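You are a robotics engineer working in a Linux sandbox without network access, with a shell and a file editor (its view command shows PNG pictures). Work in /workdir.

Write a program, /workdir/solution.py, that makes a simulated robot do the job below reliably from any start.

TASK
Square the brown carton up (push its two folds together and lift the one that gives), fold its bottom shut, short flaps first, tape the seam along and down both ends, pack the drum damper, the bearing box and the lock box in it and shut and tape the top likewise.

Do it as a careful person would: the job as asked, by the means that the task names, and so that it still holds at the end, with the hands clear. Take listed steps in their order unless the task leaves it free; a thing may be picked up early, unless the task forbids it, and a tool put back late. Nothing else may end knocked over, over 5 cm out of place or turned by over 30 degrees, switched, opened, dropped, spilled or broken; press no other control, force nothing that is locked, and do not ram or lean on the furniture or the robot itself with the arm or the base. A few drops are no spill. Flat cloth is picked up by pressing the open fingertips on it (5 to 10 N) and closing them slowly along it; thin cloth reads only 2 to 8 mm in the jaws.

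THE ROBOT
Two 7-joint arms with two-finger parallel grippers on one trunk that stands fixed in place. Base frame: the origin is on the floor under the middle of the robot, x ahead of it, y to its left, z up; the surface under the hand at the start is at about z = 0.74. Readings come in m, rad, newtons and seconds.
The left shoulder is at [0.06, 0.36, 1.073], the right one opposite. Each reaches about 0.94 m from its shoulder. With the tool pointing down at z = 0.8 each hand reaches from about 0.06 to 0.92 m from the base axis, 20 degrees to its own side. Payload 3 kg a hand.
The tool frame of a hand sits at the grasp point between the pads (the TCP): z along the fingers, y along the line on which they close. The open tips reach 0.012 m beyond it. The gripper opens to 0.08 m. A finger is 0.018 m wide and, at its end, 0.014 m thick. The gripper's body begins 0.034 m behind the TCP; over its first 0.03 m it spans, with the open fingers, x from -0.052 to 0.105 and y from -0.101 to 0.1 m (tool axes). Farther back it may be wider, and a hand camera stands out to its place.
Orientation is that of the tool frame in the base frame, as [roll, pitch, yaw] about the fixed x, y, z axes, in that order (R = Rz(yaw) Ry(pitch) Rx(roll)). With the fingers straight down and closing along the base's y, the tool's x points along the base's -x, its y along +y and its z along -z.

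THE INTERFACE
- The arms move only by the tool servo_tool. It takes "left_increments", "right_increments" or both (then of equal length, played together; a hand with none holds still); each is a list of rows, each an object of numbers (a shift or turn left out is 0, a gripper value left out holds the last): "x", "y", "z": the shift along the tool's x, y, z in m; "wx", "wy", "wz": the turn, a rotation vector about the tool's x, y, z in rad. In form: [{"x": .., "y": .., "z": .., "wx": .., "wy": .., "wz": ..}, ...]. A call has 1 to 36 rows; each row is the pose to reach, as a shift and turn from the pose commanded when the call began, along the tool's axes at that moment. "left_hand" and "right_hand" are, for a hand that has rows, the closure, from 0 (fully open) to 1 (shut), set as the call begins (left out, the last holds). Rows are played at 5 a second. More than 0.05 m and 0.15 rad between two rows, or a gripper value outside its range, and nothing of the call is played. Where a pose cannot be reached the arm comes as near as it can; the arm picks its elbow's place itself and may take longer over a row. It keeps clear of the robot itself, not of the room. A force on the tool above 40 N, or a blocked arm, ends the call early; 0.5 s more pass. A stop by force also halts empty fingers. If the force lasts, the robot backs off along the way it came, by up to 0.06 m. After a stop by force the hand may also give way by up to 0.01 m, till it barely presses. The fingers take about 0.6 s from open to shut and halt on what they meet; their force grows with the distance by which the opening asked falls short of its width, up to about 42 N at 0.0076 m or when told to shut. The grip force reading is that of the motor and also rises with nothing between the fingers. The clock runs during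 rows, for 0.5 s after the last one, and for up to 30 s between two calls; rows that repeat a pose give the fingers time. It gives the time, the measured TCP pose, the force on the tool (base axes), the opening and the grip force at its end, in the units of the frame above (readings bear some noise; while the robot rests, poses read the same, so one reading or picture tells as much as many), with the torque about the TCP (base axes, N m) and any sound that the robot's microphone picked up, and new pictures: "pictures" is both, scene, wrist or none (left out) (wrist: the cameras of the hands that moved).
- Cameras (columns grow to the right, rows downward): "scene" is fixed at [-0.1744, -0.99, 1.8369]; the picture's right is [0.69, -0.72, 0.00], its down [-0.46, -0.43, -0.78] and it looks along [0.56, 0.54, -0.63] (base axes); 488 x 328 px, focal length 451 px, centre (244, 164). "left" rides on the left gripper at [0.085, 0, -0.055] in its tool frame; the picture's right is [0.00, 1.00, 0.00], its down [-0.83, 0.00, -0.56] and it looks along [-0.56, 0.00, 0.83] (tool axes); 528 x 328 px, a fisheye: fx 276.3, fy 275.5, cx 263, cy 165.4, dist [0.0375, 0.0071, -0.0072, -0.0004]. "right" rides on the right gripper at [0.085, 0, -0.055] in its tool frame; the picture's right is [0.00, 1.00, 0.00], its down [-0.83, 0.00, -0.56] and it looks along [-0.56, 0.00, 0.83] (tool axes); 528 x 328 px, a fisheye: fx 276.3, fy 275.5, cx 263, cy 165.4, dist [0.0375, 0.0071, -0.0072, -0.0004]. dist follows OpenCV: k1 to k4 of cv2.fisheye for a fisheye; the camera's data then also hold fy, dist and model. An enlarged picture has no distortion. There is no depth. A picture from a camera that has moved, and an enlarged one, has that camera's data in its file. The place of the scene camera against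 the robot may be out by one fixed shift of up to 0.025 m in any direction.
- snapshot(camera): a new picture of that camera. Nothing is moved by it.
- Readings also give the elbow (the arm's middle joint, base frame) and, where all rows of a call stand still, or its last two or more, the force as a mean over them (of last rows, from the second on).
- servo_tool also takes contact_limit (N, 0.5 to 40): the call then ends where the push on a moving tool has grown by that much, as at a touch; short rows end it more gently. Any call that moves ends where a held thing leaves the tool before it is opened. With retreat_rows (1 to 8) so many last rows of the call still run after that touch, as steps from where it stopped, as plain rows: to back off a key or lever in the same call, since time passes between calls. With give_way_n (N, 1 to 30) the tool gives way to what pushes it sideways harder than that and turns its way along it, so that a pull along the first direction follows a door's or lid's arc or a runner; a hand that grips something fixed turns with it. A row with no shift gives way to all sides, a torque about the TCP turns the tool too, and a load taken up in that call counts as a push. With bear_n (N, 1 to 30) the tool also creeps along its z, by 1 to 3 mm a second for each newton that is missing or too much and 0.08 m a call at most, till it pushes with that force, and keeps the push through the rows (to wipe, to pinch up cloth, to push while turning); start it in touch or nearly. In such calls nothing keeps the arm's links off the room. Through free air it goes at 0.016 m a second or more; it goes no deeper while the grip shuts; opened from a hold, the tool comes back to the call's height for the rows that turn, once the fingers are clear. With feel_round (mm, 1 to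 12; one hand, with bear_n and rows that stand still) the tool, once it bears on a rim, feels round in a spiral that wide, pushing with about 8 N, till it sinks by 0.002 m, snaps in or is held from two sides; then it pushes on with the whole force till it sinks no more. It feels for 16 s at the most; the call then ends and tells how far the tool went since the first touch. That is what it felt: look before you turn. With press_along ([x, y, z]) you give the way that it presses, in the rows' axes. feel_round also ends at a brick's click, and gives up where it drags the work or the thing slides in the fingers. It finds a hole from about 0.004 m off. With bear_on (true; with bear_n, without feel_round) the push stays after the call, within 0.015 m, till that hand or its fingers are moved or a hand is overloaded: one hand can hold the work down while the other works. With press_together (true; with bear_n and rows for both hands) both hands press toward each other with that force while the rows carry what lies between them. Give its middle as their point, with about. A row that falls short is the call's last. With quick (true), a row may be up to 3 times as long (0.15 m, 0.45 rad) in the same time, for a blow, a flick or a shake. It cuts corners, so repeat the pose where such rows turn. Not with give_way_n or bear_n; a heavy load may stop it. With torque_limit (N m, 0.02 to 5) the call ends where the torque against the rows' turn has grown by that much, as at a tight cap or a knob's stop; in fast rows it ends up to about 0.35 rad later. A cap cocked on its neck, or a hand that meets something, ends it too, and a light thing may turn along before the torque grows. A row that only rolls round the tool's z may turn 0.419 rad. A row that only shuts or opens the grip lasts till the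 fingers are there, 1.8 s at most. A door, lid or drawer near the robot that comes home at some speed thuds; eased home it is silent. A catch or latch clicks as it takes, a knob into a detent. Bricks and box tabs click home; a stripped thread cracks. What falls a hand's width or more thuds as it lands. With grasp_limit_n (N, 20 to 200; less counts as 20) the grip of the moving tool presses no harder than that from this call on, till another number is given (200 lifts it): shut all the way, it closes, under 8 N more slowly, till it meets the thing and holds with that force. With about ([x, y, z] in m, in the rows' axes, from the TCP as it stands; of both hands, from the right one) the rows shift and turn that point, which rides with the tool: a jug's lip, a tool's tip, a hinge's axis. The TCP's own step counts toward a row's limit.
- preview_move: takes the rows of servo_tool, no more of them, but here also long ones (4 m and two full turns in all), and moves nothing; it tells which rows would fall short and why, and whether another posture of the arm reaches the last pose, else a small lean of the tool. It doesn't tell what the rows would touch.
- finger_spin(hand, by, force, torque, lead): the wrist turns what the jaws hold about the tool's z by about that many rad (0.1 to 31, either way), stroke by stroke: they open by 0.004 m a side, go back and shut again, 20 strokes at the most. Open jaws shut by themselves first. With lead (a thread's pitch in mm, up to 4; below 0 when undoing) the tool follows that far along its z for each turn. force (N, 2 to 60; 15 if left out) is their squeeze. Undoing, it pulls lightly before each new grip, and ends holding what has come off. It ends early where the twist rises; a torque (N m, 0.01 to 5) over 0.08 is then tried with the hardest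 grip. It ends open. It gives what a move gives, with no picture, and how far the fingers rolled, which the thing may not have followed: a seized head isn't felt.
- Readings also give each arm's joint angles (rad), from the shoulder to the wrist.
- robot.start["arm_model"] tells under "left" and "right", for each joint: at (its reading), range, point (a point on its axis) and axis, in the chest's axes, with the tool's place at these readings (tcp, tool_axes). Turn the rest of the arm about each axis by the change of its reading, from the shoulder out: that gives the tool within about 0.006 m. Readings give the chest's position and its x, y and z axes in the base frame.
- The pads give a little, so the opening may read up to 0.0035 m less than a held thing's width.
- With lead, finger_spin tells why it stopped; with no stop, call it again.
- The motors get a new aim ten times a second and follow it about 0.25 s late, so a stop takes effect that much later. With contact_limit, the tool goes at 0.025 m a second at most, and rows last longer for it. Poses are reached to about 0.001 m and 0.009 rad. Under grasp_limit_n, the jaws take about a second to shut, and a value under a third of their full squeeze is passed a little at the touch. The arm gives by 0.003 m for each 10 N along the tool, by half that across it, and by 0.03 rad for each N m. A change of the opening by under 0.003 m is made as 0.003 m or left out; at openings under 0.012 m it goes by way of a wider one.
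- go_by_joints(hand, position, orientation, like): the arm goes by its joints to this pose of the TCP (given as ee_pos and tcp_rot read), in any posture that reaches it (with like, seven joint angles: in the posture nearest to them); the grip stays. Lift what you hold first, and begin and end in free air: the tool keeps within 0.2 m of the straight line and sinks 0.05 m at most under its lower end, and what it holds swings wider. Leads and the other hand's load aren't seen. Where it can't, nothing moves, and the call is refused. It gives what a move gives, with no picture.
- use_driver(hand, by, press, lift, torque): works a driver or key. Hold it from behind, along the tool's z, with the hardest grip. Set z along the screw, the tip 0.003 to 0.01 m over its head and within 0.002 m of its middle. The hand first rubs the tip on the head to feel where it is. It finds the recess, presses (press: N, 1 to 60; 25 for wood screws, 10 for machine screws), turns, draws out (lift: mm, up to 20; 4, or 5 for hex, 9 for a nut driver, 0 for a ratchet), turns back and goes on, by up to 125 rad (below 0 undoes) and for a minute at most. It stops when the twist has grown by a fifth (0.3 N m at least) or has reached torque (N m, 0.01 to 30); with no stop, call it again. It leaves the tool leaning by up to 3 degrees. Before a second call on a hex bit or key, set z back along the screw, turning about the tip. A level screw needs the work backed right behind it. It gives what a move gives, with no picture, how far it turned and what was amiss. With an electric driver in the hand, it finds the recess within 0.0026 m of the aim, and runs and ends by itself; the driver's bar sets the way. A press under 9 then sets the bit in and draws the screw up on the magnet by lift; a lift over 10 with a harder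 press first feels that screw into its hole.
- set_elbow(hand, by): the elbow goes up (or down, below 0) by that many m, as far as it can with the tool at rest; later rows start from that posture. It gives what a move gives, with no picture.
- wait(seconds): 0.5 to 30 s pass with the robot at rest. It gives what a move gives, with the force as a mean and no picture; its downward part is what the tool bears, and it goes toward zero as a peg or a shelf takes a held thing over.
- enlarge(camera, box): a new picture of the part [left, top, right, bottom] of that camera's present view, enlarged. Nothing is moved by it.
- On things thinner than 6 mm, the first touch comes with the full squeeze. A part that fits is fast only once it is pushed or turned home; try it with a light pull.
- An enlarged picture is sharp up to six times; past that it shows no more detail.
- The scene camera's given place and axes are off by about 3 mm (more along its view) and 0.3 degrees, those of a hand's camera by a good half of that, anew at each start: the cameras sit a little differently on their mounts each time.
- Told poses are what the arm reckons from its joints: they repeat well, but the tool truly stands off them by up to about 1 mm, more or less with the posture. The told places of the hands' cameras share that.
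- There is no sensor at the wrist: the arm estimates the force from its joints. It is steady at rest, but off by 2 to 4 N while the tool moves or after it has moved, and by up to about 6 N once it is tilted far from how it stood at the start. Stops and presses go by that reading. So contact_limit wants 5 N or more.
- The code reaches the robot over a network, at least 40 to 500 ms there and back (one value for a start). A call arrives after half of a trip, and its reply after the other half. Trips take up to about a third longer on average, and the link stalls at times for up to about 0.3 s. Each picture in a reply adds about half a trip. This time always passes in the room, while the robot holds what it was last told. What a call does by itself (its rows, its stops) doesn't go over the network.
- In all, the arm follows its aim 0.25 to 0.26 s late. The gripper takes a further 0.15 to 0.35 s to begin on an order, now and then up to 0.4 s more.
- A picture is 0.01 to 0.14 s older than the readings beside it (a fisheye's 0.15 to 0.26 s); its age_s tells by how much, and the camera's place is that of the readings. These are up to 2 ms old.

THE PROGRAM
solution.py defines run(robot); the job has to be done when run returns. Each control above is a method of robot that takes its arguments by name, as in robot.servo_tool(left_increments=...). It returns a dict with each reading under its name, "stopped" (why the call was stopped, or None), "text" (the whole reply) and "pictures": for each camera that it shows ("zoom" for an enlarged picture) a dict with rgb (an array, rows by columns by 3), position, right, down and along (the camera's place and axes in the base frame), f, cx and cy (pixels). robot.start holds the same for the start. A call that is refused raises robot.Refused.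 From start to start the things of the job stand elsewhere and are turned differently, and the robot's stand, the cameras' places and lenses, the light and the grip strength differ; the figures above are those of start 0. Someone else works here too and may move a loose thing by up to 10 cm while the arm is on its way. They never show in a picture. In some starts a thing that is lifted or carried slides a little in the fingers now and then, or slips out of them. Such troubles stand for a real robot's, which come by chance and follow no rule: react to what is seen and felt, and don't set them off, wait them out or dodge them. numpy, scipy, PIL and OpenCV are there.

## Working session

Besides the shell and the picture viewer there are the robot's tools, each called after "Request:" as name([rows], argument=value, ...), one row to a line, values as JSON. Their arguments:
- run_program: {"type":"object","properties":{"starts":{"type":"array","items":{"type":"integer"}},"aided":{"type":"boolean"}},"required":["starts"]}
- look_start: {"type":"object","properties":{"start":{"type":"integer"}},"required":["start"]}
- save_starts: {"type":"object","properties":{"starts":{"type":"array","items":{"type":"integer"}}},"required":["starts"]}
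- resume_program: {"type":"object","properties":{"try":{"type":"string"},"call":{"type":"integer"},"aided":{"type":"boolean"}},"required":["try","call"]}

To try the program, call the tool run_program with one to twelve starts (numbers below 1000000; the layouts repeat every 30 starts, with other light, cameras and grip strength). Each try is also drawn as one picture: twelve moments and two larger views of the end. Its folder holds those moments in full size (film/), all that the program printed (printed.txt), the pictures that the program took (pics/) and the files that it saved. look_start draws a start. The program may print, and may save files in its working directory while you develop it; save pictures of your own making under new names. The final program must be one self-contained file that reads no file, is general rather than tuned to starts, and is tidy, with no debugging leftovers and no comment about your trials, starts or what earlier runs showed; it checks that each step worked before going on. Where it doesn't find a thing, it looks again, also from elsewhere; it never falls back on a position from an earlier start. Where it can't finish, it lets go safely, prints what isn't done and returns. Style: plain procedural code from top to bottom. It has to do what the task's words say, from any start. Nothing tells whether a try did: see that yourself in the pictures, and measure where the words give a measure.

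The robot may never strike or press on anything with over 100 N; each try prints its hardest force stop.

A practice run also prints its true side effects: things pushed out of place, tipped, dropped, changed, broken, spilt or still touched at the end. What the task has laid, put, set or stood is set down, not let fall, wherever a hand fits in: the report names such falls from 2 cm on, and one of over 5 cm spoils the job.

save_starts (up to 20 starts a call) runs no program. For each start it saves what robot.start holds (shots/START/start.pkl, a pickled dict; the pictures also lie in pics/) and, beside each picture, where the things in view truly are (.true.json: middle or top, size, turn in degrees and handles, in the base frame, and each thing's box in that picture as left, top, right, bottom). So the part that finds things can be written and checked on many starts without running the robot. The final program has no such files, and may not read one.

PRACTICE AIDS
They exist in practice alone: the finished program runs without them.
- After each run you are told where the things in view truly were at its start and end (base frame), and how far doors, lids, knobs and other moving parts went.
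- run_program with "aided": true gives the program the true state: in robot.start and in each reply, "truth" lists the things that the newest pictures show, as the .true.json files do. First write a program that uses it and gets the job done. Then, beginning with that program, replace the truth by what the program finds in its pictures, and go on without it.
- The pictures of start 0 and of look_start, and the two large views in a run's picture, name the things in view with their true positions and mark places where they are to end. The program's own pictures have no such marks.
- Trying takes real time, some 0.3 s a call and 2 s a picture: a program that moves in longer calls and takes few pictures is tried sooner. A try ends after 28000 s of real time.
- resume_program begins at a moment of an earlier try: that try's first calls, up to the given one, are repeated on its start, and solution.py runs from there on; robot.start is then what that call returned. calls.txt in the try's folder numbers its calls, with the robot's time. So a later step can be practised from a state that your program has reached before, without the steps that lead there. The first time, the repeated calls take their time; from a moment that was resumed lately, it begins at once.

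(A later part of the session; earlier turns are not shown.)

```bash
cd /workdir && cat p2_see.py
```

```text
# ---------------------------------------------------------------- seeing

# A hand's camera in the tool frame: its place and the way it looks.
CAMERA_PLACE, CAMERA_VIEW = np.array([0.085, 0, -0.055]), np.array([-0.56, 0, 0.83])
KEY_COLOUR = {DAMPER: "red", BEARING: "blue", LOCK: "yellow"}


def plane(xs, ys, z):
    return np.stack(np.broadcast_arrays(np.reshape(xs, (-1, 1)), np.reshape(ys, (1, -1)), z), axis=-1)


def sample(picture, points):
    """A fisheye picture's tones at a grid of points; NaN where they are out of view or behind the open fingers."""
    x, y, z = np.moveaxis((points - picture["position"]) @ np.array([picture["right"], picture["down"], picture["along"]]).T, -1, 0)
    angle = np.arctan2(np.hypot(x, y), z)
    scale = angle * np.polyval([*picture["dist"][::-1], 1], angle ** 2) / (np.hypot(x, y) + 1e-9)
    right, down = np.float32(x * scale), np.float32(y * scale)
    tones = cv2.remap(picture["tones"], np.float32(picture["cx"] - 0.5 + picture["f"] * right), np.float32(picture["cy"] - 0.5 + picture["fy"] * down),
                      cv2.INTER_LINEAR, borderValue=(np.nan,) * 3)
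    tones[(down > 0.21) & (abs(right) > 0.32) & (abs(right) < 0.36 + 0.85 * down) | (down > 0.55) | (angle > 1.2)] = np.nan
    return tones


def rays(picture, pixels):
    """The directions, in the base frame, in which a fisheye picture sees the pixels (column, row)."""
    lens = np.array([[picture["f"], 0, picture["cx"] - 0.5], [0, picture["fy"], picture["cy"] - 0.5], [0, 0, 1]])
    flat = cv2.fisheye.undistortPoints(np.asarray(pixels, float).reshape(-1, 1, 2), lens, np.array(picture["dist"], float))[:, 0]
    return flat @ np.array([picture["right"], picture["down"]]) + picture["along"]


def with_tones(picture):
    """Add the logarithms of red / green, green / blue and brightness, each against that of the grey table."""
    red, green, blue = np.moveaxis(np.log(cv2.GaussianBlur(np.float32(picture["rgb"]), (0, 0), 0.6) + 3), -1, 0)
    picture["tones"] = np.dstack([red - green, green - blue, green])
    table = sample(picture, plane(np.arange(0.58, 0.87, 0.01), np.arange(-0.7, 0.4, 0.01), TABLE)).reshape(-1, 3)
    table = table[np.abs(table[:, :2]).max(axis=1) < 0.17]
    picture["tones"] -= np.median(table if len(table) else np.zeros((1, 3)), axis=0).astype(np.float32)
    return picture


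def look(hands=HANDS):
    """Pictures from the resting hands. Each camera's place is tied to its tool's pose, since the moves go by that."""
    S.reply = S.robot.wait(seconds=0.5)
    pictures = [dict(S.robot.snapshot(camera=hand)["pictures"][hand]) for hand in hands]
    for hand, picture in zip(hands, pictures):
        picture["position"] = picture["position"] + np.clip(at(measured(hand), CAMERA_PLACE) - picture["position"], -0.003, 0.003)
    return [with_tones(picture) for picture in pictures]


def evidence(tones, colour):
    """From 1 where the tones surely are of that colour to -1 where they are not; 0 where nothing is seen."""
    warm, yellow, bright = np.moveaxis(tones, -1, 0)
    margins = {"card": [yellow - 0.17, warm - 0.06, 0.6 - warm, 1.0 - yellow],
               "tape": [yellow - 0.52, warm - 0.28, 0.62 - warm],
               "red": [warm - 0.42, warm - yellow - 0.15],
               "gun": [warm - 0.25, warm + yellow - 0.5],
               "blue": [-yellow - 0.2, -warm - 0.13],
               "yellow": [yellow - 0.55, yellow - 2.8 * warm - 0.05],
               "white": [0.2 - np.hypot(warm, yellow), (bright - 0.35) / 2],
               "table": [0.09 - np.hypot(warm, yellow), (0.5 - abs(bright)) / 2],
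               "part": [np.maximum(np.maximum(abs(yellow) - 0.2, warm - 0.3), (bright - 0.5) / 2)]}[colour]
    return np.float32(np.nan_to_num(np.clip(np.min(margins, axis=0) / 0.08, -1, 1)))


def spots(pictures, colour, height, least):
    """Where the patches of a colour with at least so many pixels lie if they are at that height, the largest first."""
    found = []
    for picture in pictures:
        _, _, stats, middles = cv2.connectedComponentsWithStats(np.uint8(evidence(picture["tones"], colour) > 0))
        for area, middle in zip(stats[1:, cv2.CC_STAT_AREA], middles[1:]):
            ray = rays(picture, middle)[0] if area >= least else Z
            if ray[2] < 0:
                found.append((area, picture["position"] + ray * (height - picture["position"][2]) / ray[2]))
    return [place for _, place in sorted(found, key=lambda entry: -entry[0])]


def fit(pictures, middle, radius, model, starts, steps):
    """Move a model near middle till its outline covers its colours best in the pictures.

    The model turns values into convex pieces for each colour. Returns the values, their score and
    a quality up to 1 that tells how well the first colour fills its outline and ends at it.
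    """
    views = []
    for picture in pictures:
        along, distance = unit(middle - picture["position"]), np.linalg.norm(middle - picture["position"])
        right = unit(np.cross(picture["down"], along))
        axes = np.array([right, np.cross(along, right), along])
        reach = np.tan(np.arcsin(min(radius / distance, 0.72)))
        half = int(min(550 * reach, 210))
        tones = sample(picture, picture["position"] + plane(*[np.linspace(-reach, reach, 2 * half + 1)] * 2, 1.0)[..., [1, 0, 2]] @ axes)
        views.append(SimpleNamespace(place=picture["position"], axes=axes, focal=half / reach, half=half, seen=~np.isnan(tones[..., 0]),
                                     area=(reach / half) ** 2, maps={colour: evidence(tones, colour) for colour in model(starts[0])}))

    def outline(view, pieces):
        mask = np.zeros(view.seen.shape, np.uint8)
        for piece in pieces:
            local = (piece - view.place) @ view.axes.T
            cv2.fillConvexPoly(mask, cv2.convexHull(np.int32(16 * (view.focal * local[:, :2] / local[:, 2:] + view.half) + 0.5)), 1, shift=4)
        return mask

    def score(values):
        masks = [(view, colour, outline(view, pieces)) for colour, pieces in model(values).items() for view in views]
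        return sum(cv2.mean(view.maps[colour], mask)[0] * cv2.countNonZero(mask) * view.area for view, colour, mask in masks)

    best = max(np.array(starts, float), key=score)
    top = score(best)
    for scale in (1, 0.5, 0.25, 0.12, 0.06, 0.03):
        for _ in range(12):
            before = top
            for step in np.diag(steps)[np.array(steps) > 0] * scale:
                for trial in (best + step, best - step):
                    gain = score(trial) - top
                    if gain > 0.0002 * abs(top):
                        best, top = trial, top + gain
                        break
            if top == before:
                break
    (colour, pieces), inside, around, whole = next(iter(model(best).items())), [], [], 0
    for view in views:
        mask = outline(view, pieces)
        inside += list(view.maps[colour][view.seen & (mask > 0)] > 0)
        around += list(view.maps[colour][view.seen & (cv2.dilate(mask, np.ones((17, 17))) > mask)] < 0)
        whole = max(whole, np.sum(view.seen & (mask > 0)) / max(mask.sum(), 1))
    return best, top, min(np.mean(inside), np.mean(around)) if whole > 0.5 and around else 0.0


def find(pictures, places, radius, model, period, enough):
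    """Fit a model that lies on the table at one of the places, turned any way. Returns the best pose and its score."""
    def placed(values):
        return {colour: [at(on_table(*values), piece) for piece in pieces] for colour, pieces in model.items()}

    fits, tried = [(None, 0)], []
    for x, y, z in places:
        if 0.42 < x < 1.02 and -0.85 < y < 0.55 and len(tried) < 4 and all(np.hypot(x - a, y - b) > radius / 4 for a, b in tried):
            tried.append((x, y))
            starts = [(x + back * cos(yaw), y + back * sin(yaw), yaw) for yaw in range(0, period, 15) for back in (0, radius / 3)]
            values, score, quality = fit(pictures, np.array([x, y, z]), radius, placed, starts, (radius / 10, radius / 10, 10))
            if quality > enough:
                fits.append((on_table(*values), score * quality))
    return max(fits, key=lambda entry: entry[1])


def cylinder(start, end, radius):
    axis = unit(np.subtract(end, start))
    side = unit(np.cross(axis, Y))
    ring = np.array([radius * (side * cos(a) + np.cross(axis, side) * sin(a)) for a in range(0, 360, 20)])
    return np.vstack([ring + start, ring + end])


def see_table(pictures):
    """Measure where the table's front and left edges are."""
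    xs, ys = np.arange(0.4, 0.86, 0.005), np.arange(-0.7, 0.7, 0.005)
    bare = np.uint8(np.any([evidence(sample(picture, plane(xs, ys, TABLE)), "table") > 0 for picture in pictures], axis=0))
    _, labels, stats, _ = cv2.connectedComponentsWithStats(cv2.morphologyEx(bare, cv2.MORPH_OPEN, np.ones((5, 5))))
    must(len(stats) > 1, "the table is not to be seen")
    bare = labels == 1 + np.argmax(stats[1:, cv2.CC_STAT_AREA])
    S.edge = np.percentile(xs[np.argmax(bare[:, bare.any(axis=0)], axis=0)], 35)
    S.left_edge = np.median(ys[-1 - np.argmax(bare[bare.any(axis=1), ::-1], axis=1)])


def is_table(points):
    return points[:, 0].min() > S.edge and points[:, 1].max() < S.left_edge


def see_flat(pictures):
    """The pose of the flat carton's middle, with y toward its left fold."""
    half = np.array([WALL / 2 + FLAP, (LENGTH + WIDTH + BOARD) / 2])
    T = find(pictures, spots(pictures, "card", TABLE, 3000), 0.3, {"card": [corners((*-half, 0), (*half, 2.4 * BOARD))]}, 180, 0.8)[0]
    return T if T is None else on_table(*T[:2, 3], wrap(bearing_of(T[:3, 0]), 180))


def see_gun(pictures):
    """The pose of the tape gun, if it lies with the red hub of its roll up."""
    handle, hub = corners((-0.15, -0.0275, 0.016), (-0.024, -0.0075, 0.043)), cylinder((0.038, 0.008, 0.053), (0.038, 0.008, 0.057), 0.036)
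    model = {"gun": [handle, cylinder((0.038, 0.008, 0.005), (0.038, 0.008, 0.053), 0.054)], "red": [handle, hub]}
    return find(pictures, spots(pictures, "red", TABLE + 0.04, 150), 0.26, model, 360, 0.7)[0]


def see_part(pictures, name, near=None):
    """A part's pose and its size as it lies; the damper's x points toward its rod."""
    length, width, height = PARTS[name]
    places = spots(pictures, KEY_COLOUR[name], TABLE + height / 2, 15)
    if name == DAMPER:
        body, ring = (cylinder((a, 0, 0.0135), (b, 0, 0.0135), 0.013) for a, b in ((-0.062, -0.002), (-0.002, 0.014)))
        eyes = [cylinder((x, 0, 0.008), (x, 0, 0.019), 0.011) for x in (-0.072, 0.072)]
        found = [(*find(pictures, places, 0.13, {"white": [body], "red": [ring], "part": eyes}, 360, 0.5), PARTS[name])]
    else:
        found = []
        for size in dict.fromkeys([(length, width, height), (length, height, width), (width, height, length)]):
            box = corners((-size[0] / 2, -size[1] / 2, 0), (size[0] / 2, size[1] / 2, size[2]))
            T, score = find(pictures, places, 0.1, {"part": [box]}, 180, 0.65)
            found.append((T, score * (1.04 if size == PARTS[name] else 1), size))
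    T, _, size = max(found, key=lambda entry: entry[1])
    if T is None:
        return None
    if name != DAMPER and near is not None:
        yaw = bearing_of(near.pose[:3, 0])
        T = on_table(*T[:2, 3], yaw + wrap(bearing_of(T[:3, 0]) - yaw, 90 if size[0] == size[1] else 180))
    return SimpleNamespace(name=name, size=size, pose=T)


def panels(carton):
    """The corners of the carton's walls and flaps in its own frame: x along it, z toward the end being worked on."""
    result = []
    for out, along, half, span, low, upper in ((X, Y, LENGTH / 2, WIDTH / 2, BOARD, carton.short), (-X, Y, LENGTH / 2, WIDTH / 2, BOARD, carton.short),
                                               (Y, X, WIDTH / 2, LENGTH / 2, 0, carton.long[0]), (-Y, X, WIDTH / 2, LENGTH / 2, 0, carton.long[1])):
        height = WALL / 2 - low
        result.append(corners((half, -span, -height), (half + BOARD, span, height)) @ np.array([out, along, Z]))
        for up, angle in ((Z, upper), (-Z, carton.lower)):
            axes = np.array([out * cos(angle) + up * sin(angle), along, up * cos(angle) - out * sin(angle)])
            result.append(out * (half + BOARD / 2) + up * height + corners((-BOARD / 2, 0.002 - span, 0), (BOARD / 2, span - 0.002, FLAP)) @ axes)
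    return [panel + carton.shear * panel[:, 1:2] * X for panel in result]


def see_carton(pictures, guess):
    """The squared carton, lying on the same side as the guess: its pose, its shear and, if it stands, its upper flaps."""
    def carton(values):
        x, y, turn, shear, short, *long = np.minimum(values, 90)
        return SimpleNamespace(pose=pose(guess.pose[:3, 3] + [x, y, 0], rot(Z, turn) @ guess.pose[:3, :3]), shear=shear, short=short, long=long, lower=guess.lower)

    def model(values):
        seen = carton(values)
        return {"card": list(at(seen.pose, panels(seen)))}

    flap = 32 * (guess.pose[2, 2] > 0.9)
    values = [0, 0, 0, guess.shear, guess.short, *guess.long]
    values = fit(pictures, guess.pose[:3, 3], 0.28, model, [values], (0.02, 0.02, 8, 0, 0, 0, 0))[0]
    values, _, quality = fit(pictures, carton(values).pose[:3, 3], 0.21, model, [values], (0.008, 0.008, 4, 0.1, flap, flap, flap))
    return carton(values) if quality > 0.75 else None


def see_inside(pictures, name):
    """Whether the part's colour shows through the carton's opening."""
    opening = S.carton.pose @ pose([0, 0, WALL / 2])
    places = spots(pictures, KEY_COLOUR[name], opening[2, 3], 12)
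    return any(np.all(np.abs(at(inv(opening), place)[:2]) < (LENGTH / 2, WIDTH / 2)) for place in places)


def see_tape(pictures):
    """Whether tape lies on both sides of the seam from end to end."""
    points = at(S.carton.pose, plane(np.linspace(-0.1, 0.1, 41), (-0.012, 0.012), WALL / 2 + BOARD))
    return np.any([evidence(sample(picture, points), "tape") > 0 for picture in pictures], axis=0).mean() > 0.95


def see_slide(picture):
    """How far the held gun has slid toward its nose. At 0 its red handle still runs out of the top of the picture."""
    middle = round(picture["cx"])
    red, green, blue = np.median(picture["rgb"][:, middle - 10:middle + 10], axis=1).T
    is_handle = (red > 1.5 * np.maximum(green, blue) + 3) | (np.maximum(green, blue) < 14)
    first = int(np.argmax(np.convolve(np.r_[is_handle, np.ones(20)], np.ones(20), "valid") > 17))
    if first < 5:
        return 0.0
    gun = measured("right") @ inv(GUN_HOLD)
    camera, ray = at(inv(gun), picture["position"]), rays(picture, [middle, first])[0] @ gun[:3, :3]
    return float(min(camera[0] + ray[0] * (0.012 - camera[2]) / ray[2] + 0.1535, 0.12))
```

```bash
cd /workdir && sed -n 1,420p p3_job.py
```

```text
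# ---------------------------------------------------------------- looking round

def survey():
    """Look over the table from above, and again from other places while something is missing."""
    lift_to(1.0)
    found = {}
    for x, y in ((0.55, 0.0), (0.6, 0.12), (0.55, -0.14)):
        travel(pose([x, y + 0.2, 1.1], downward(180)), pose([x, y - 0.36, 1.1], downward(180)), opening={hand: 0.08 for hand in HANDS})
        pictures = look()
        see_table(pictures)
        seen = {"carton": see_flat(pictures), "tape gun": see_gun(pictures), **{name: see_part(pictures, name) for name in PARTS}}
        found.update({name: thing for name, thing in seen.items() if thing is not None})
        if len(found) == len(seen):
            break
    must(len(found) == len(seen), "not found: " + ", ".join(name for name in seen if name not in found))
    S.flat, S.gun, S.parts = found["carton"], found["tape gun"], {name: found[name] for name in PARTS}
    S.spot = np.array([max(0.655, S.edge + 0.115), np.clip(S.gun[1, 3] + 0.43, -0.08, -0.04)])


def viewing(hand, target, heading, tilt, distance):
    """A tool pose whose camera looks at target, leaning back further where the arm needs it."""
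    for lean in (tilt, 30, 45):
        axes = downward(heading, lean)
        T = pose(target - axes @ (CAMERA_PLACE + distance * CAMERA_VIEW), axes)
        if in_reach(hand, T):
            return T
    return pose(target - unit(target - shoulder(hand) * [1, 1, 0] - Z * target[2]) * 0.2 + Z * 0.26, downward(180))


def standing_by(hand, out=0.19):
    return pose([S.spot[0] - 0.04, S.spot[1] + out * SIDE[hand], 1.1], downward(90 * SIDE[hand], -10))


def stand_by(hands=HANDS):
    """Take the hands to where they are clear of the carton and look at it from both sides."""
    travel(**{hand: standing_by(hand) for hand in hands}, opening={hand: 0.08 for hand in hands})
    straighten(hands)


def check_carton(trouble):
    """Measure the carton, which should be about where and as S.carton says."""
    stand_by()
    for shift in ([-0.08, 0, 0.04], None):
        seen = see_carton(look(), S.carton)
        if seen is not None:
            S.carton = seen
            return seen
        must(shift is not None, trouble)
        go(*(shifted(S.aim[hand], shift) for hand in HANDS))


def rim():
    """The frame in the middle of the carton's upper opening, level with the long flaps' hinges."""
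    return S.carton.pose @ pose([0, 0, WALL / 2])


# ---------------------------------------------------------------- the parts

PACKING_LEAN = 12


def hand_points(T, width):
    """Points on the outside of the hand at T, with the jaws that far open."""
    body = [(x, y, z) for x in (-0.02, 0.02) for y in np.linspace(-0.1, 0.1, 11) for z in (-0.034, -0.07, -0.11)]
    wrist = [(0.045 * cos(a), 0.045 * sin(a), z) for a in range(0, 360, 45) for z in (-0.11, -0.16, -0.21)]
    fingers = [(x, side * (width / 2 + y), z) for x in (-0.009, 0.009) for side in (-1, 1) for y, z in ((0.014, 0.012), (0.026, -0.025))]
    block, camera = corners((-0.053, -0.016, -0.08), (-0.03, 0.016, -0.043)), corners((0.08, -0.015, -0.084), (0.105, 0.015, -0.055))
    return at(T, np.vstack([body, wrist, fingers, block, camera]))


def clearance(points, things):
    """The least distance from the points to the boxes round the things."""
    least = 1.0
    for thing in things:
        beyond = np.abs(at(inv(thing.pose), points) - Z * thing.size[2] / 2) - np.array(thing.size) / 2
        least = min(least, (np.linalg.norm(np.maximum(beyond, 0), axis=1) + np.minimum(beyond.max(axis=1), 0)).min())
    return least


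def obstacles(name, standing):
    """The other parts and the carton: still flat, or standing on the work spot with its long flaps spread."""
    carton = SimpleNamespace(pose=S.flat, size=(WALL + 2 * FLAP, LENGTH + WIDTH, 2 * BOARD))
    if standing:
        carton = SimpleNamespace(pose=on_table(*S.spot), size=(LENGTH + 0.02, WIDTH + 2 * FLAP, WALL + FLAP))
    return [part for other, part in S.parts.items() if other != name] + [carton]


def grips(part, packing):
    """Tool poses for a part, in its own frame.

    The hand does not fit into the carton. So for packing a part is taken at one end with the hand
    leaning back: over the carton the hand leans forward, and the part's other end hangs down to the floor.
    """
    length, width, height = part.size
    headings = (0, 90, 180, 270) if abs(length - width) < 0.002 else (0, 180)
    if packing:
        back, up = min(length / 2 - 0.006, 0.05), max(height - 0.007, 0.019)
        tilt = next((a for a in range(10, 42) if (length / 2 + back) * sin(a) + up * cos(a) > 0.063), 44) - PACKING_LEAN
        return [pose(axes=rot(Z, heading)) @ pose([-back, 0, up], downward(0, tilt)) for heading in (headings[:1] if part.name == DAMPER else headings)]
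    middle, end = [-0.02 * (part.name == DAMPER), 0, max(height - 0.012, 0.02)], 0.03 if part.name == DAMPER else length / 2 - 0.008
    ways = ((0, 0, 0), (0, 0, 20), (0, 180, -20), (end / 2, 0, 25), (end / 2, 180, -25), (end, 0, 25), (end, 180, -25), (end, 0, 38))
    return [pose(middle, rot(Z, heading)) @ pose([-back, 0, 0], downward(camera, tilt)) for back, camera, tilt in ways for heading in headings]


def opening_for(part):
    return min(part.size[1] + 0.022, 0.08)


def best_grip(hand, part, packing, things):
    """The first of the grips within reach that has enough room round it, or the roomiest, and that room."""
    rated = [(grip, min(clearance(hand_points(part.pose @ grip, opening_for(part)), things), 0.012))
             for grip in grips(part, packing) if in_reach(hand, part.pose @ grip)]
    return max(rated, key=lambda pair: pair[1], default=(None, -0.03))


def footprint(part, margin=0.0):
    x, y = np.array(part.size[:2]) / 2 + margin
    return at(part.pose, [(a, b, 0.005) for a in np.linspace(-x, x, 7) for b in (-y, 0, y)])


def is_ready(part):
    """Whether the part lies left of where the carton is worked on, and so that it can be taken for packing."""
    return footprint(part)[:, 1].min() > S.spot[1] + 0.2 and best_grip("left", part, True, obstacles(part.name, True))[1] > 0.005


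def free_place(hand, part, grip, standing):
    """The best place for the part to wait at; if the hand reaches none, one from which the left hand can take it on."""
    things, rated = obstacles(part.name, standing), []
    for x in np.arange(S.edge + 0.06, 0.86, 0.03):
        for y in np.arange(S.spot[1] + 0.12, 0.5, 0.03):
            for yaw in (0, 45, 90):
                there = SimpleNamespace(name=part.name, size=part.size, pose=on_table(x, y, yaw))
                if is_table(footprint(there, 0.025)) and in_reach(hand, there.pose @ grip):
                    room = min(clearance(footprint(there), things) / 4, clearance(hand_points(there.pose @ grip, opening_for(part)), things), 0.012)
                    if room > 0.003:
                        rated.append((is_ready(there), room - 0.01 * np.hypot(x - 0.72, y - 0.3) - 1e-5 * yaw, there.pose))
    must(rated, f"there is no free place for the {part.name}")
    return max(rated, key=lambda entry: entry[:2])[2]


def search_part(name):
    """Look for a part all over the table."""
    lift_to(1.0)
    stand_by(["right"])
    for x, y, heading in ((0.55, 0.2, 180), (0.62, 0.36, 180), (0.62, 0.1, 90), (0.5, 0.05, 180)):
        travel(pose([x, y, 1.1], downward(heading)), opening={"left": 0.08})
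        part = see_part(look(), name)
        if part is not None:
            S.parts[name] = part
            return
    raise NotDone(f"the {name} is not to be seen")


def pick_up(hand, name, packing, standing):
    """Take a part, after a close look. Returns False if that has to be planned anew."""
    part = S.parts[name]
    grip = best_grip(hand, part, packing, obstacles(name, standing))[0]
    must(grip is not None, f"the {name} is out of reach")
    view = viewing(hand, part.pose[:3, 3], heading_of(hand, part.pose @ grip), 20, 0.26)
    if standing:
        travel(**{hand: raised(view, max(0, 0.99 - view[2, 3]))})
    travel(**{hand: view}, opening={hand: 0.08})
    straighten([hand])
    seen = see_part(look([hand]), name, part)
    if seen is None:
        search_part(name)
        return False
    S.parts[name] = seen
    distance, angle = apart(seen.pose, part.pose)
    if distance > 0.02 or angle > 12 or seen.size != part.size:
        return False
    T = seen.pose @ grip
    down = (move(**{hand: way_to(hand, raised(T, 0.09)) + [raised(T, 0.04)]}, opening={hand: opening_for(part)})
            and move(**{hand: T}, step=0.01, rest=1, contact_limit=12))
    if down and abs(set_jaws(hand, 0) - part.size[1]) < 0.006:
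        S.held = SimpleNamespace(hand=hand, part=seen, grip=grip)
        return True
    set_jaws(hand, opening_for(part))
    lift_to(TABLE + 0.14, [hand])
    return False


def still_held():
    if S.held is not None and jaws(S.held.hand) < S.held.part.size[1] - 0.008:
        S.held = None
    return S.held is not None


def set_down(place, height):
    """Carry the held part to a place at that height above it and lower it till it stands on the table."""
    hand, part, T = S.held.hand, S.held.part, place @ S.held.grip
    start = raised(S.aim[hand], max(0, T[2, 3] + height - S.aim[hand][2, 3]))
    go(**{hand: [start] + way_to(hand, raised(T, height), start)}, rest=1)
    if still_held():
        move(**{hand: raised(T, 0.015)})
        move(**{hand: raised(T, -0.001)}, step=0.005, rest=1, contact_limit=8)
        set_jaws(hand, opening_for(part))
        part.pose, S.held = place, None
        lift_to(TABLE + max(height, 0.14), [hand])
    else:
        search_part(part.name)


def make_ready(name, standing):
    """Move a part till it is ready; the right hand fetches what lies too far off for the left."""
    for _ in range(7):
        part = S.parts[name]
        if is_ready(part):
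            return
        hand = "right" if best_grip("left", part, False, obstacles(name, standing))[0] is None else "left"
        other = HANDS[hand == "left"]
        travel(**{other: standing_by(other, 0.36)})
        if pick_up(hand, name, False, standing):
            set_down(free_place(hand, S.held.part, S.held.grip, standing), 0.055)
    raise NotDone(f"the {name} could not be moved aside")


def clear_work_spot():
    for name in sorted(PARTS, key=lambda name: S.parts[name].pose[1, 3]):
        make_ready(name, False)


# ---------------------------------------------------------------- squaring the carton up

def find_flat_carton():
    lift_to(0.95)
    for shift in ([0, 0, 0], [-0.06, 0, 0.03], [0.03, -0.1, 0]):
        travel(*(shifted(standing_by(hand, 0.2), np.add(shift, [0, -0.1, 0])) for hand in HANDS), opening={hand: 0.08 for hand in HANDS})
        straighten()
        S.flat = see_flat(look())
        if S.flat is not None:
            return
    raise NotDone("the flat carton is not to be seen")


def pressing(hand, places):
    """Poses with shut fingers on the places, the wrist leaning toward the shoulder as far as the reach needs."""
    toward = unit(np.cross(Z, shoulder(hand) - places[0]))
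    for lean in range(0, 30, 5):
        axes = rot(toward, lean) @ downward(90 * SIDE[hand])
        low = 0.009 * abs(axes[2, 0]) + 0.014 * abs(axes[2, 1])
        poses = [pose(place + Z * low, axes) @ pose([0, 0, -0.012]) for place in places]
        if all(in_reach(hand, raised(T, 0.06)) for T in poses):
            break
    return poses


def slide_flat_carton():
    """Press both hands on the flat carton and slide it to the work spot."""
    goal = on_table(S.spot[0], S.spot[1] - WIDTH / 2)
    for attempt in range(5):
        find_flat_carton()
        distance, angle = apart(S.flat, goal)
        if distance < 0.015 and angle < 4:
            return
        path = [blend(S.flat, goal, s) for s in np.linspace(0, 1, 9)]
        ways = {hand: pressing(hand, [at(T, [-0.035, 0.12 * SIDE[hand], 2 * BOARD]) for T in path]) for hand in HANDS}
        travel(**{hand: raised(ways[hand][0], 0.06) for hand in HANDS}, opening={hand: 0 for hand in HANDS})
        if move(**{hand: raised(ways[hand][0], 0.012) for hand in HANDS}, step=0.02):
            depth = 0.003 + 0.001 * attempt
            if move(**{hand: raised(ways[hand][0], -depth) for hand in HANDS}, step=0.004, rest=2):
                move(**{hand: [raised(T, -depth) for T in ways[hand]] for hand in HANDS}, step=0.012, rest=2)
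        move(*(raised(S.aim[hand], 0.03) for hand in HANDS), step=0.015)
    raise NotDone("the flat carton could not be slid to the work spot")


def lift_fold(heights, squeeze):
    """Push the folds together and lift the right one, then bend the walls past square so that they spring back to it."""
    fold = S.flat @ pose([0, (LENGTH + WIDTH) / 2, 0])
    level = {hand: 0.0 for hand in HANDS}

    def tip(hand, y, z, tilt):
        return fold @ fingertip([0, y, z + level[hand]], downward(90 * SIDE[hand], -tilt), -1)

    def beside(out, left, right):
        return tip("left", out, left, 9), tip("right", -LENGTH - WIDTH - out, right, 12)

    def on_arc(angles, push):
        """The left hand stops the near wall; the right one carries the far fold round its wall's hinge."""
        ways = [], []
        for angle in angles:
            inward = np.interp(angle, (10, 18, 28, 40, 80), (push, push - 0.004, 0.004, 0.002, 0.001))
            radius = WIDTH - np.interp(angle, (70, 85), (0, 0.003))
            back = max(0, 0.036 - 0.065 * cos(angle) / sin(angle))
            ways[0].append(tip("left", back - inward, heights[0], 9))
            ways[1].append(tip("right", inward - LENGTH - radius * cos(angle), 0.004 + radius * sin(angle), np.interp(angle, (30, 90), (12, 24))))
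        return ways

    def pushing():
        return (reading("left", "contact_force") - reading("right", "contact_force")) @ fold[:3, 1] / 2

    travel(*beside(0.015, 0.08, 0.08), opening={hand: 0.04 for hand in HANDS})
    go(*beside(0.012, 0.007, 0.008), step=0.015, rest=1)
    move(*beside(0.012, 0.001, 0.002), step=0.001, rest=3)
    for hand, low in zip(HANDS, (0.0028, 0.0037)):
        level[hand] = float(np.clip(at(measured(hand), [-0.008, 0, 0.012])[2] - TABLE - low, -0.002, 0.002))
    go(*beside(0.008, *heights), step=0.004, rest=1)
    opened = move(*beside(-0.008, *heights), step=0.004, rest=1) and move(*on_arc([10], squeeze), step=0.008, rest=2) and pushing() > 6
    opened = opened and move(*on_arc([18, 28], squeeze), step=0.008, rest=2) and pushing() < 13
    if not opened:
        move(*beside(-0.006, *heights), step=0.006)
        move(*beside(0.015, *heights), step=0.006)
        return False
    go(*on_arc(range(40, 101, 10), squeeze), step=0.008, turn=3.5, rest=1)
    go([shifted(S.aim["left"], [0, 0.03, 0.01]), shifted(S.aim["left"], [0, 0.07, 0.15])])
    move(right=on_arc([110, 120, 128, 134], squeeze)[1], step=0.008, rest=30)
    go(right=on_arc([125, 115, 105, 95, 85, 75], squeeze)[1], step=0.01)
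    go(right=shifted(S.aim["right"], [0, -0.04, 0.05]), step=0.02)
    lying = fold @ pose([0, -LENGTH / 2, WIDTH / 2 + BOARD], np.column_stack([Y, -Z, -X]))
    S.carton = SimpleNamespace(pose=lying, shear=0.05, short=0, long=[0, 0], lower=0)
    return True


def square_up():
    for heights, squeeze in (((0.0046, 0.0098), 0.012), ((0.0042, 0.009), 0.015), ((0.0052, 0.0106), 0.015), ((0.0038, 0.0082), 0.017)):
        slide_flat_carton()
        if lift_fold(heights, squeeze):
            must(abs(check_carton("the carton did not open").shear) < 0.3, "the carton does not stay square")
            return
    raise NotDone("the carton's folds do not give")


# ---------------------------------------------------------------- turning the carton

def lowest(C):
    return min(at(C, panel)[:, 2].min() for panel in panels(S.carton))


def quarter_turn(hold, trouble):
    """Clamp the carton between the hands at hold (in its frame) and tip its top away from the robot."""
    C = S.carton.pose
    axis = np.argmax(np.abs(C[1, :3]))
    across = C[:3, axis] * np.sign(C[1, axis])
    half = (LENGTH, WIDTH)[axis] / 2 + BOARD
    start = pose(at(C, hold), rot(Z, bearing_of(across) - 90))
    carried = inv(start) @ C

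    def clamp(frames, gap):
        return {hand: [T @ pose(axes=rot(Y, -38)) @ fingertip([0, SIDE[hand] * (half + gap), 0], downward(90 * SIDE[hand], -46), -1)
                       for T in frames] for hand in HANDS}

    path = []
    for s in np.linspace(0, 1, 13):
        T = blend(start, pose([*S.spot, 0]), s) @ pose(axes=rot(Y, 90 * s))
        path.append(raised(T, TABLE + 0.012 - lowest(T @ carried)))
    end = raised(path[-1], -0.012)
    above = clamp([raised(start, 0.09)], 0.06)
    travel(**{hand: above[hand][0] for hand in HANDS}, opening={hand: 0.045 for hand in HANDS})
    go(**clamp([start], 0.02))
    go(**clamp([start], -0.005), step=0.005, rest=2)
    go(**clamp(path, -0.005), step=0.02, rest=1)
    move(**clamp([raised(end, -0.002)], -0.005), step=0.004, rest=2)
    go(**clamp([end], 0.025), step=0.01)
    go(**clamp([raised(end, 0.1) @ pose(axes=rot(Y, -45))], 0.06))
    S.carton.pose = end @ carried
    check_carton(trouble)


def carry_by_flap(goal):
    """Pinch the upright long flap on the carton's -y side with the right hand and slide the carton's rim to goal."""
    start, pinch = rim(), pose([0, -(WIDTH + BOARD) / 2, 0.064], downward(180))
    travel(right=raised(start @ pinch, 0.05), opening={"right": 0.04})
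    go(right=start @ pinch, step=0.02)
    must(0.001 < set_jaws("right", 0) < 0.008, "the fingers missed the long flap")
    go(right=[raised(blend(start, goal, s), 0.001) @ pinch for s in np.linspace(0, 1, 10)] + [goal @ pinch], step=0.015, turn=6, rest=1)
    set_jaws("right", 0.04)
    go(right=raised(S.aim["right"], 0.05))
    S.carton.pose = goal @ pose([0, 0, -WALL / 2])


def bring_to_spot(trouble):
    """Have the standing carton on the work spot with its length pointing away from the robot."""
    for _ in range(3):
        goal = pose([*S.spot, rim()[2, 3]])
        distance, angle = apart(rim(), goal)
        if distance < 0.015 and angle < 4:
            return
        carry_by_flap(goal)
        check_carton(trouble)
    raise NotDone(trouble)


def turn_upright():
    """Two quarter turns take the carton from its open end onto its taped one."""
    quarter_turn([0, 0, 0.005], "the carton did not come to stand on its end")
    quarter_turn([0, 0, -0.022], "the carton did not come to stand on its bottom")
    S.carton = SimpleNamespace(pose=S.carton.pose @ pose(axes=rot(Y, 180)), shear=-S.carton.shear, short=0, long=[0, 0], lower=90)
    bring_to_spot("the upright carton could not be brought to the work spot")


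# ---------------------------------------------------------------- the flaps

def on_flap(out, half, angle, radius):
    """The point on the outer face of the flap hinged at out * half, and that face's normal. 0 is upright, 90 shut."""
    along, normal = Z * cos(angle) - out * sin(angle), out * cos(angle) + Z * sin(angle)
    return out * half + along * radius + normal * BOARD, normal


def crease_short_flaps():
    """Bend both short flaps far in, so that they rest more than half shut. The carton's length lies across.

    The hands push along one line, since the carton, open at both ends, would otherwise be sheared flat.
    """
    def tips(angles, out=0.0, up=0.0):
        ways = [], []
        for hand, way in zip(HANDS, ways):
            axes = rot(Y, 38 * SIDE[hand]) @ downward(90)
            for angle in angles:
                place, normal = on_flap(SIDE[hand] * X, LENGTH / 2, angle, np.interp(angle, (0, 60), (0.055, 0.04)))
                place = place + normal * (out + 0.012 * abs(normal @ axes[:, 1])) + [0, 0.03, up - BOARD]
                way.append(rim() @ pose(place, axes) @ pose([0, 0, -0.012]))
        return ways

    travel(*(way[0] for way in tips([0], 0.04, 0.05)), opening={hand: 0 for hand in HANDS})
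    go(*tips([0], 0.012), step=0.02)
    go(*tips([0, 20, 40, 60, 80, 100, 115, 125]), step=0.008, rest=10)
    go(*tips([110, 90, 70, 55]), step=0.015)
    go(*tips([55], 0.07, 0.04))
    S.carton.short = 65
```

```bash
cd /workdir && sed -n 421,830p p3_job.py
```

```text
def fold_short_flaps():
    """Fold both short flaps in at once; the right hand is left holding them down.

    It straddles the far flap and pulls it down, while the left hand pushes the near one
    a little ahead, so that the right hand's free finger lands on it.
    """
    def holder(angle, out=0.0):
        place = on_flap(X, LENGTH / 2, angle, 0.06)[0] - BOARD * Z
        return rim() @ pose(place + [out - 0.04, -0.045, 0.012], downward(-90))

    def pusher(angle, out=0.0):
        place = on_flap(-X, LENGTH / 2, angle, 0.056)[0] - BOARD * Z
        lean, behind = rot(Y, -15), np.interp(angle, (75, 90), (0.054, 0.04))
        return rim() @ pose(place + [-out, 0.045, 0] - lean @ X * behind, lean @ downward(90)) @ pose([0, 0, -0.012])

    travel(raised(pusher(0, 0.018), 0.06), raised(holder(0, 0.018), 0.06), opening={hand: 0.08 for hand in HANDS})
    go(pusher(0, 0.018), holder(0, 0.018), step=0.02)
    go([pusher(a) for a in (0, 15, 35, 55, 72, 85, 90, 90)], [holder(a) for a in (0, 15, 30, 40, 50, 62, 75, 90)], step=0.006, rest=2)
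    go([shifted(S.aim["left"], [-0.012, 0.005, 0.025]), shifted(S.aim["left"], [-0.04, 0.07, 0.1])], step=0.025)


def at_long_flap(hand, angle):
    """The pose in which the hand's fingertips bear on the long flap of its side."""
    place, normal = on_flap(SIDE[hand] * Y, WIDTH / 2, angle, np.interp(angle, (-78, 0, 45), (0.055, 0.064, 0.048)))
    axes = downward(90 * SIDE[hand], np.interp(angle, (-78, 0, 45, 90), (-75, -60, -60, -47)))
    return rim() @ pose(place + normal * 0.008 * abs(normal @ axes[:, 0]), axes) @ pose([0, 0, -0.012])


def at_flap_edge(hand, angle):
    """The pose in which the fingers' ends bear on the long flap's edge, so that they also press the carton down."""
    corner = on_flap(SIDE[hand] * Y, WIDTH / 2, angle, FLAP - 0.003)[0]
    return rim() @ pose(corner, downward(90 * SIDE[hand], np.interp(angle, (15, 45), (-35, -47)))) @ pose([0.001, 0, -0.012])


def fold_long_flap(hand, along):
    """Fold the long flap on the hand's side shut from where it rests, that far along it, and keep it down."""
    rest = S.carton.long[HANDS.index(hand)]
    if -20 < rest < 40:
        path = [at_flap_edge(hand, a) for a in np.linspace(rest, 45, 7)] + [at_long_flap(hand, a) for a in (65, 78, 90)]
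        before = path[0] @ pose([0, 0, -0.015])
    else:
        path = [at_long_flap(hand, a) for a in np.linspace(max(rest - 15, -80), 90, 12)]
        before = shifted(path[0], [0, 0.04 * SIDE[hand], 0.015])
    before, *path = (shifted(T, rim()[:3, 0] * along) for T in [before] + path)
    travel(**{hand: shifted(before, [0, 0.02 * SIDE[hand], rim()[2, 3] + 0.14 - before[2, 3]])}, opening={hand: 0.064})
    go(**{hand: before}, step=0.025)
    go(**{hand: path}, step=0.006, rest=2)


def fold_long_flaps():
    """Fold the long flaps over the short ones; the left hand is left holding both, a finger on either side of the seam."""
    def across_seam(z, y=0.0):
        return rim() @ fingertip([-0.07, y, z], downward(180, -40), 1)

    fold_long_flap("left", 0)
    lift_to(rim()[2, 3] + 0.13, ["right"])
    fold_long_flap("right", 0.05)
    go([at_long_flap("left", a) for a in (75, 60, 45, 30, 15)], step=0.02)
    go(shifted(S.aim["left"], [-0.04, 0.04, 0.05]))
    travel(across_seam(0.1, 0.03), opening={"left": 0.08})
    go([across_seam(0.058, 0.024), across_seam(0.032)], step=0.012)
    go(across_seam(0.022), rest=3, opening={"left": 0.052})
    free = reading("left", "contact_force")[2]
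    go(across_seam(-0.002), step=0.01, rest=2)
    must(reading("left", "contact_force")[2] - free < 25, "the long flaps do not lie shut under the hand")
    go(right=[shifted(S.aim["right"], [0, -0.01, 0.03]), shifted(S.aim["right"], [0, -0.14, 0.14])])
    S.carton.short, S.carton.long = 90, [90, 90]


def shut_bottom():
    crease_short_flaps()
    must(check_carton("the carton was upset while its bottom was folded").short > 50, "the short bottom flaps did not fold")
    bring_to_spot("the carton could not be turned round")
    hold = rim() @ pose([0, -0.042, 0.011], downward(-90))
    travel(right=raised(hold, 0.1), opening={"right": 0.08})
    go(right=raised(hold, 0.045))
    go(right=hold, step=0.008, rest=2)
    fold_long_flaps()


def shut_top():
    fold_short_flaps()
    fold_long_flaps()


def spread_long_flaps():
    """Bend both long top flaps outward, so that the hand gets down to the rim."""
    def inside(angles, up=0.0):
        ways = []
        for hand in HANDS:
            out, axes = SIDE[hand] * Y, downward(90 * SIDE[hand], -12)
            places = [on_flap(out, WIDTH / 2, -angle, 0.052) for angle in angles]
            ways.append([rim() @ pose(place - normal * (BOARD + 0.008 * abs(normal @ axes[:, 0])) + up * Z, axes) @ pose([0, 0, -0.012])
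                         for place, normal in places])
        return ways

    travel(*(way[0] for way in inside([-14], 0.05)), opening={hand: 0.064 for hand in HANDS})
    go(*inside([-14]), step=0.02)
    go(*inside([0, 15, 30, 45, 60, 75, 90, 105, 120, 130]), step=0.008, rest=6)
    go(*inside([110, 90, 70, 55]), step=0.012)
    go(*(raised(S.aim[hand], 0.07) for hand in HANDS))
    S.carton.long = [-70, -70]
    must(max(check_carton("the top flaps did not spread").long) < -45, "the top flaps did not spread")


# ---------------------------------------------------------------- packing

# Where the hand lets each part go, in the rim's frame: x, y and its camera's heading.
BERTHS = {DAMPER: (-0.04, -0.027, -9), BEARING: (0.055, 0.012, 180), LOCK: (-0.056, 0.016, 0)}


def lower_into_carton(part):
    """Carry the held part over the carton and down till the hand meets the rim. Returns whether it got that low."""
    x, y, heading = BERTHS[part.name]
    for side, height in ((1, 0.17), (-1, 0.06)):
        T = rim() @ pose([x, y * side, -0.03], downward(heading * side, -PACKING_LEAN))
        start = raised(S.aim["left"], T[2, 3] + height - S.aim["left"][2, 3])
        if not move([start] + way_to("left", raised(T, height), start) + [raised(T, 0.06)], step=0.03, rest=1):
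            return False
        move(T, step=0.006, rest=1, contact_limit=15)
        middle = at(measured("left") @ inv(S.held.grip), Z * part.size[2] / 2)
        if middle[2] - part.size[2] / 2 < TABLE + 2 * BOARD + 0.043:
            return True
    return False


def pack(name):
    for _ in range(6):
        make_ready(name, True)
        if not pick_up("left", name, True, True):
            continue
        part = S.held.part
        if lower_into_carton(part) and still_held():
            set_jaws("left", part.size[1] + 0.008)
            S.held = None
        lift_to(rim()[2, 3] + 0.14, ["left"])
        if still_held():
            set_down(part.pose, 0.24)
        check_carton("the carton was upset while it was packed")
        if see_inside(look(), name):
            del S.parts[name]
            return
        search_part(name)
    raise NotDone(f"the {name} could not be packed")


# ---------------------------------------------------------------- taping

# The tool pose in the gun's frame. The hand leans over the handle, so that the heavy nose has no room to sink.
GUN_HOLD = pose(GUN_GRIP, downward(180, -20))


def find_gun():
    """Look at the tape gun from close by until it is seen twice in one place."""
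    for attempt in range(7):
        heading = 180 + np.clip(bearing_of(S.gun[:3, 0]), -30, 30)
        travel(right=viewing("right", S.gun[:3, 3], heading, 0, 0.34), opening={"right": 0.08})
        straighten(["right"])
        seen = see_gun(look(["right"]))
        if seen is None:
            travel(right=pose([0.52 + 0.06 * (attempt % 2), -0.3 - 0.05 * attempt, 1.12], downward(180)))
            seen = see_gun(look(["right"]))
            S.gun = S.gun if seen is None else seen
            continue
        distance, angle = apart(seen, S.gun)
        S.gun = seen
        if distance < 0.02 and angle < 10:
            return
    raise NotDone("the tape gun is not to be seen lying on its side")


def grip_gun(grip):
    T = S.gun @ grip
    down = (move(right=way_to("right", raised(T, 0.1)) + [raised(T, 0.04)], opening={"right": 0.048})
            and move(right=T, step=0.01, rest=1, contact_limit=12))
    S.gun_in_hand = down and abs(set_jaws("right", 0) - GUN_HANDLE) < 0.004
    if not S.gun_in_hand:
        release_gun()
    return S.gun_in_hand


def release_gun():
    set_jaws("right", 0.048)
    S.gun_in_hand = False
    lift_to(max(S.aim["right"][2, 3] + 0.05, TABLE + 0.2), ["right"])


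def gun_held():
    S.gun_in_hand = S.gun_in_hand and jaws("right") > GUN_HANDLE - 0.008 and reading("right", "gripper_force") > 5
    return S.gun_in_hand


def slide_gun_home():
    """Slide a gun that has fallen toward its place, as far as the wrist can turn it."""
    for share in (1, 0.75, 0.5, 0.25):
        there = blend(S.gun, S.gun_home, share)
        for grip in (GUN_HOLD, pose(GUN_GRIP, downward(180, 5)), pose(GUN_GRIP, downward(0, 15)), pose(GUN_GRIP, downward(0, -5))):
            turn = heading_of("right", there @ grip) - heading_of("right", S.gun @ grip)
            if in_reach("right", S.gun @ grip) and in_reach("right", there @ grip) and abs(turn) < 181:
                if grip_gun(grip):
                    move(right=[raised(blend(S.gun, there, s), 0.003) @ grip for s in np.linspace(0, 1, 9)] + [there @ grip], step=0.02, rest=1)
                    release_gun()
                    S.gun = there
                return
    raise NotDone("the tape gun lies out of reach")


def take_gun():
    for _ in range(7):
        find_gun()
        S.gun_home = S.gun if S.gun_home is None else S.gun_home
        if apart(S.gun, S.gun_home)[1] > 45:
            slide_gun_home()
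        elif grip_gun(GUN_HOLD):
            return
    raise NotDone("the tape gun could not be taken")


def put_gun_back():
    """Lay the gun, held flat, where it lay at first, and see to it if it has left the fingers on the way."""
    T = S.gun_home @ pose(GUN_ROLLER) @ S.roller
    if gun_held():
        move(right=[raised(T, 0.035), raised(T, 0.015)], step=0.03, rest=1)
    if gun_held():
        move(right=raised(T, -0.001), step=0.005, rest=1, contact_limit=9)
    release_gun()
    for _ in range(5):
        find_gun()
        distance, angle = apart(S.gun, S.gun_home)
        if distance < 0.02 and angle < 12:
            return
        slide_gun_home()
    raise NotDone("the tape gun could not be put back")


def gun_at(x, z, lean, y=0.0):
    """The tool pose with the roller's axle at x, y, z from the middle of the seam and the handle leaning toward the robot."""
    return S.seam @ pose([x, y, z], rot(Y, -lean) @ np.column_stack([-Z, X, -Y])) @ S.roller


def roller_place(T):
    return at(inv(S.seam) @ T @ inv(S.roller), [0, 0, 0])


def beside_carton():
    """Tool poses low over the table, from the gun held flat to its hanging with the roller down."""
    low = TABLE + 0.055 - S.seam[2, 3]
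    flat, hanging = S.seam @ pose([0.14, -0.28, low + 0.01]), gun_at(0.14, low, 6, -0.21) @ inv(S.roller)
    return [raised(blend(flat, hanging, s), 0.015 * sin(180 * s)) @ S.roller for s in np.linspace(0, 1, 7)]


def bring_gun():
    """Carry the gun behind the carton's far end. Returns whether it still sits in the hand as it was taken."""
    S.seam, S.roller = rim() @ pose([0, 0, BOARD / 2]), pose(-GUN_ROLLER) @ GUN_HOLD
    lane = beside_carton()
    for path in ([raised(S.aim["right"], 0.035)] + lane + [shifted(lane[-1], S.seam[:3, 1] * 0.21)], [gun_at(0.132, -WALL / 2, 3)]):
        there = move(right=path, step=0.03, turn=7, rest=2)
        if not gun_held():
            return False
        slid = see_slide(look(["right"])[0])
        S.roller = pose([-slid, 0, 0]) @ S.roller
        if slid or not there:
            return False
    return True


def withdraw_gun():
    """Take the gun off the carton, from wherever the roller is, and hold it flat beside it."""
    x, y, z = roller_place(S.aim["right"])
    if abs(y) < 0.1:
        clear = shifted(S.aim["right"], S.seam[:3, :3] @ [np.clip(x, -0.02, 0.01), 0, 0.04 if z > -0.02 else 0.008])
        move(right=clear, step=0.01)
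        move(right=shifted(clear, S.seam[:3, 1] * -0.16), step=0.02)
    if gun_held() and S.aim["right"][2, 2] > -0.6:
        move(right=beside_carton()[::-1], step=0.03, turn=7)


def lay_tape():
    """Roll a strip up the far end, along the seam and down the near end, while the left hand holds the flaps shut.

    On the ends the roller's pressure is told by its lag behind the aim, on the seam by the force reading.
    """
    def lag():
        return roller_place(measured("right"))[0] - roller_place(S.aim["right"])[0]

    def from_side(z):
        return S.seam @ fingertip([0.02, 0.055, z], downward(90, -45), 1)

    def roll(path, step=0.004):
        go(right=path, step=step, turn=3.5, rest=2)
        must(gun_held() and jaws("right") < handle + 0.0015, "the roller is caught")
        return S.sounds

    leg, handle, slack, weight, start, strip = -WALL / 2, jaws("right"), lag(), reading("right", "contact_force")[2], [], []
    for x in (0.116, 0.112, 0.112, 0.112):
        start += roll(gun_at(x, leg, 3))
        lack = 0.1187 - x - (lag() - slack) + 0.002 * ("rip" not in start)
        S.seam = S.seam @ pose([-np.clip(lack, -0.005, 0.005), 0, 0])
        if x < 0.115 and abs(lack) < 0.0015:
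            break
    start += roll(gun_at(0.112, leg + 0.01, 3), 0.005)
    must(start[-1:] == ["rip"], "the tape does not stick")
    for z in np.arange(0.008, 0.04, 0.003):
        strip += roll(gun_at(0.112, z, 3))
        if lag() - slack < 0.0025:
            break
    S.roller = pose([0.008 - z, 0, 0]) @ S.roller
    strip += roll([gun_at(0.11, 0.015, 3), gun_at(0.099, 0.015, 3)])
    for x, tries in ((0.099, 6), (0.08, 2), (0.055, 2), (0.02, 1)):
        for _ in range(tries):
            strip += roll(gun_at(x, 0.0115, 3), 0.005)
            lack = 10 - (reading("right", "contact_force")[2] - weight)
            if abs(lack) < 3:
                break
            S.roller = pose([np.clip(lack * 0.00018, -0.002, 0.002), 0, 0]) @ S.roller
    go([shifted(S.aim["left"], [-0.01, 0, 0.025]), shifted(S.aim["left"], [-0.02, 0.08, 0.05])], step=0.02)
    go([S.seam @ pose([-0.07, 0.14, 0.08], downward(150)), S.seam @ pose([-0.02, 0.13, 0.07], downward(95, -10)), from_side(0.02)], opening={"left": 0.064})
    go(from_side(-0.003), step=0.008, rest=1)
    for part in np.split(np.linspace(0, 1, 12), 2):
        strip += roll([gun_at(0.02 - 0.12 * s, 0.0115 - 0.0015 * s, 3 + 32 * s) for s in part], 0.006)
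    strip += roll([gun_at(-0.112, 0.011, 40), gun_at(-0.124, 0.007, 48), gun_at(-0.128, -0.003, 54), gun_at(-0.124, -0.011, 58), gun_at(-0.117, -0.015, 60)])
    S.seam = S.seam @ pose([np.clip(0.0028 + lag() - slack, -0.003, 0.004), 0, 0])
    strip += roll([gun_at(-0.117, -0.017, 60), gun_at(-0.117, leg + 0.016, 60)], 0.005)
    must("snap" not in strip and strip.count("rip") > 7, "the strip broke on the way")
    end = roll(gun_at(-0.117, leg, 60), 0.005)
    for x, lean in ((-0.1185, 42), (-0.1175, 38), (-0.116, 36)):
        end += roll(gun_at(x, leg, lean), 0.005)
        if end[-1:] == ["snap"]:
            return
    raise NotDone("the blade did not cut the tape")


def tape_seam(which):
    S.gun_home = None
    for _ in range(7):
        take_gun()
        if not bring_gun():
            withdraw_gun()
            put_gun_back()
            continue
        try:
            lay_tape()
            whole = True
        except NotDone as trouble:
            print(f"Taping the {which} anew: {trouble}.")
            whole = False
        withdraw_gun()
        go([raised(S.aim["left"], 0.08), shifted(S.aim["left"], [-0.02, 0.1, 0.15])], step=0.03)
        put_gun_back()
        shut = min(check_carton(f"the carton was upset while its {which} was taped").long) > 80
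        if whole and shut and see_tape(look()):
            return
        fold_long_flaps()
    raise NotDone(f"the tape does not hold the {which} shut")


# ---------------------------------------------------------------- the job

def let_go():
    """Put down what is held and take the hands away."""
    move(*(shifted(S.aim[hand], [0, 0.04 * SIDE[hand], 0.06]) for hand in HANDS))
    lift_to(1.05)
    try:
        if gun_held():
            withdraw_gun()
            put_gun_back()
        if still_held():
            set_down(S.held.part.pose, 0.24)
    except NotDone as trouble:
        print(f"While letting go: {trouble}.")
    move(opening={hand: 0.08 for hand in HANDS}, rest=4)
    lift_to(1.05)


STEPS = (
    ("finding the things", survey),
    ("clearing a place to work on", clear_work_spot),
    ("squaring the carton up", square_up),
    ("standing it bottom up", lambda: quarter_turn([0, -0.01, 0], "the carton did not come to stand bottom up")),
    ("folding the bottom shut", shut_bottom),
    ("taping the bottom", lambda: tape_seam("bottom")),
    ("turning the carton upright", turn_upright),
    ("spreading the top flaps", spread_long_flaps),
    ("packing the drum damper", lambda: pack(DAMPER)),
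    ("packing the bearing box", lambda: pack(BEARING)),
    ("packing the lock box", lambda: pack(LOCK)),
    ("folding the top shut", shut_top),
    ("taping the top", lambda: tape_seam("top")),
)


def run(robot):
    S.robot, S.reply, S.sounds, S.held, S.gun_in_hand = robot, robot.start, [], None, False
    S.aim = {hand: measured(hand) for hand in HANDS}
    for number, (_, step) in enumerate(STEPS):
        try:
            step()
        except (NotDone, robot.Refused) as trouble:
            print(f"Stopped: {trouble}. Not done: " + "; ".join(name for name, _ in STEPS[number:]) + ".")
            let_go()
            return
    print("The carton is packed and taped at the bottom and the top.")
```

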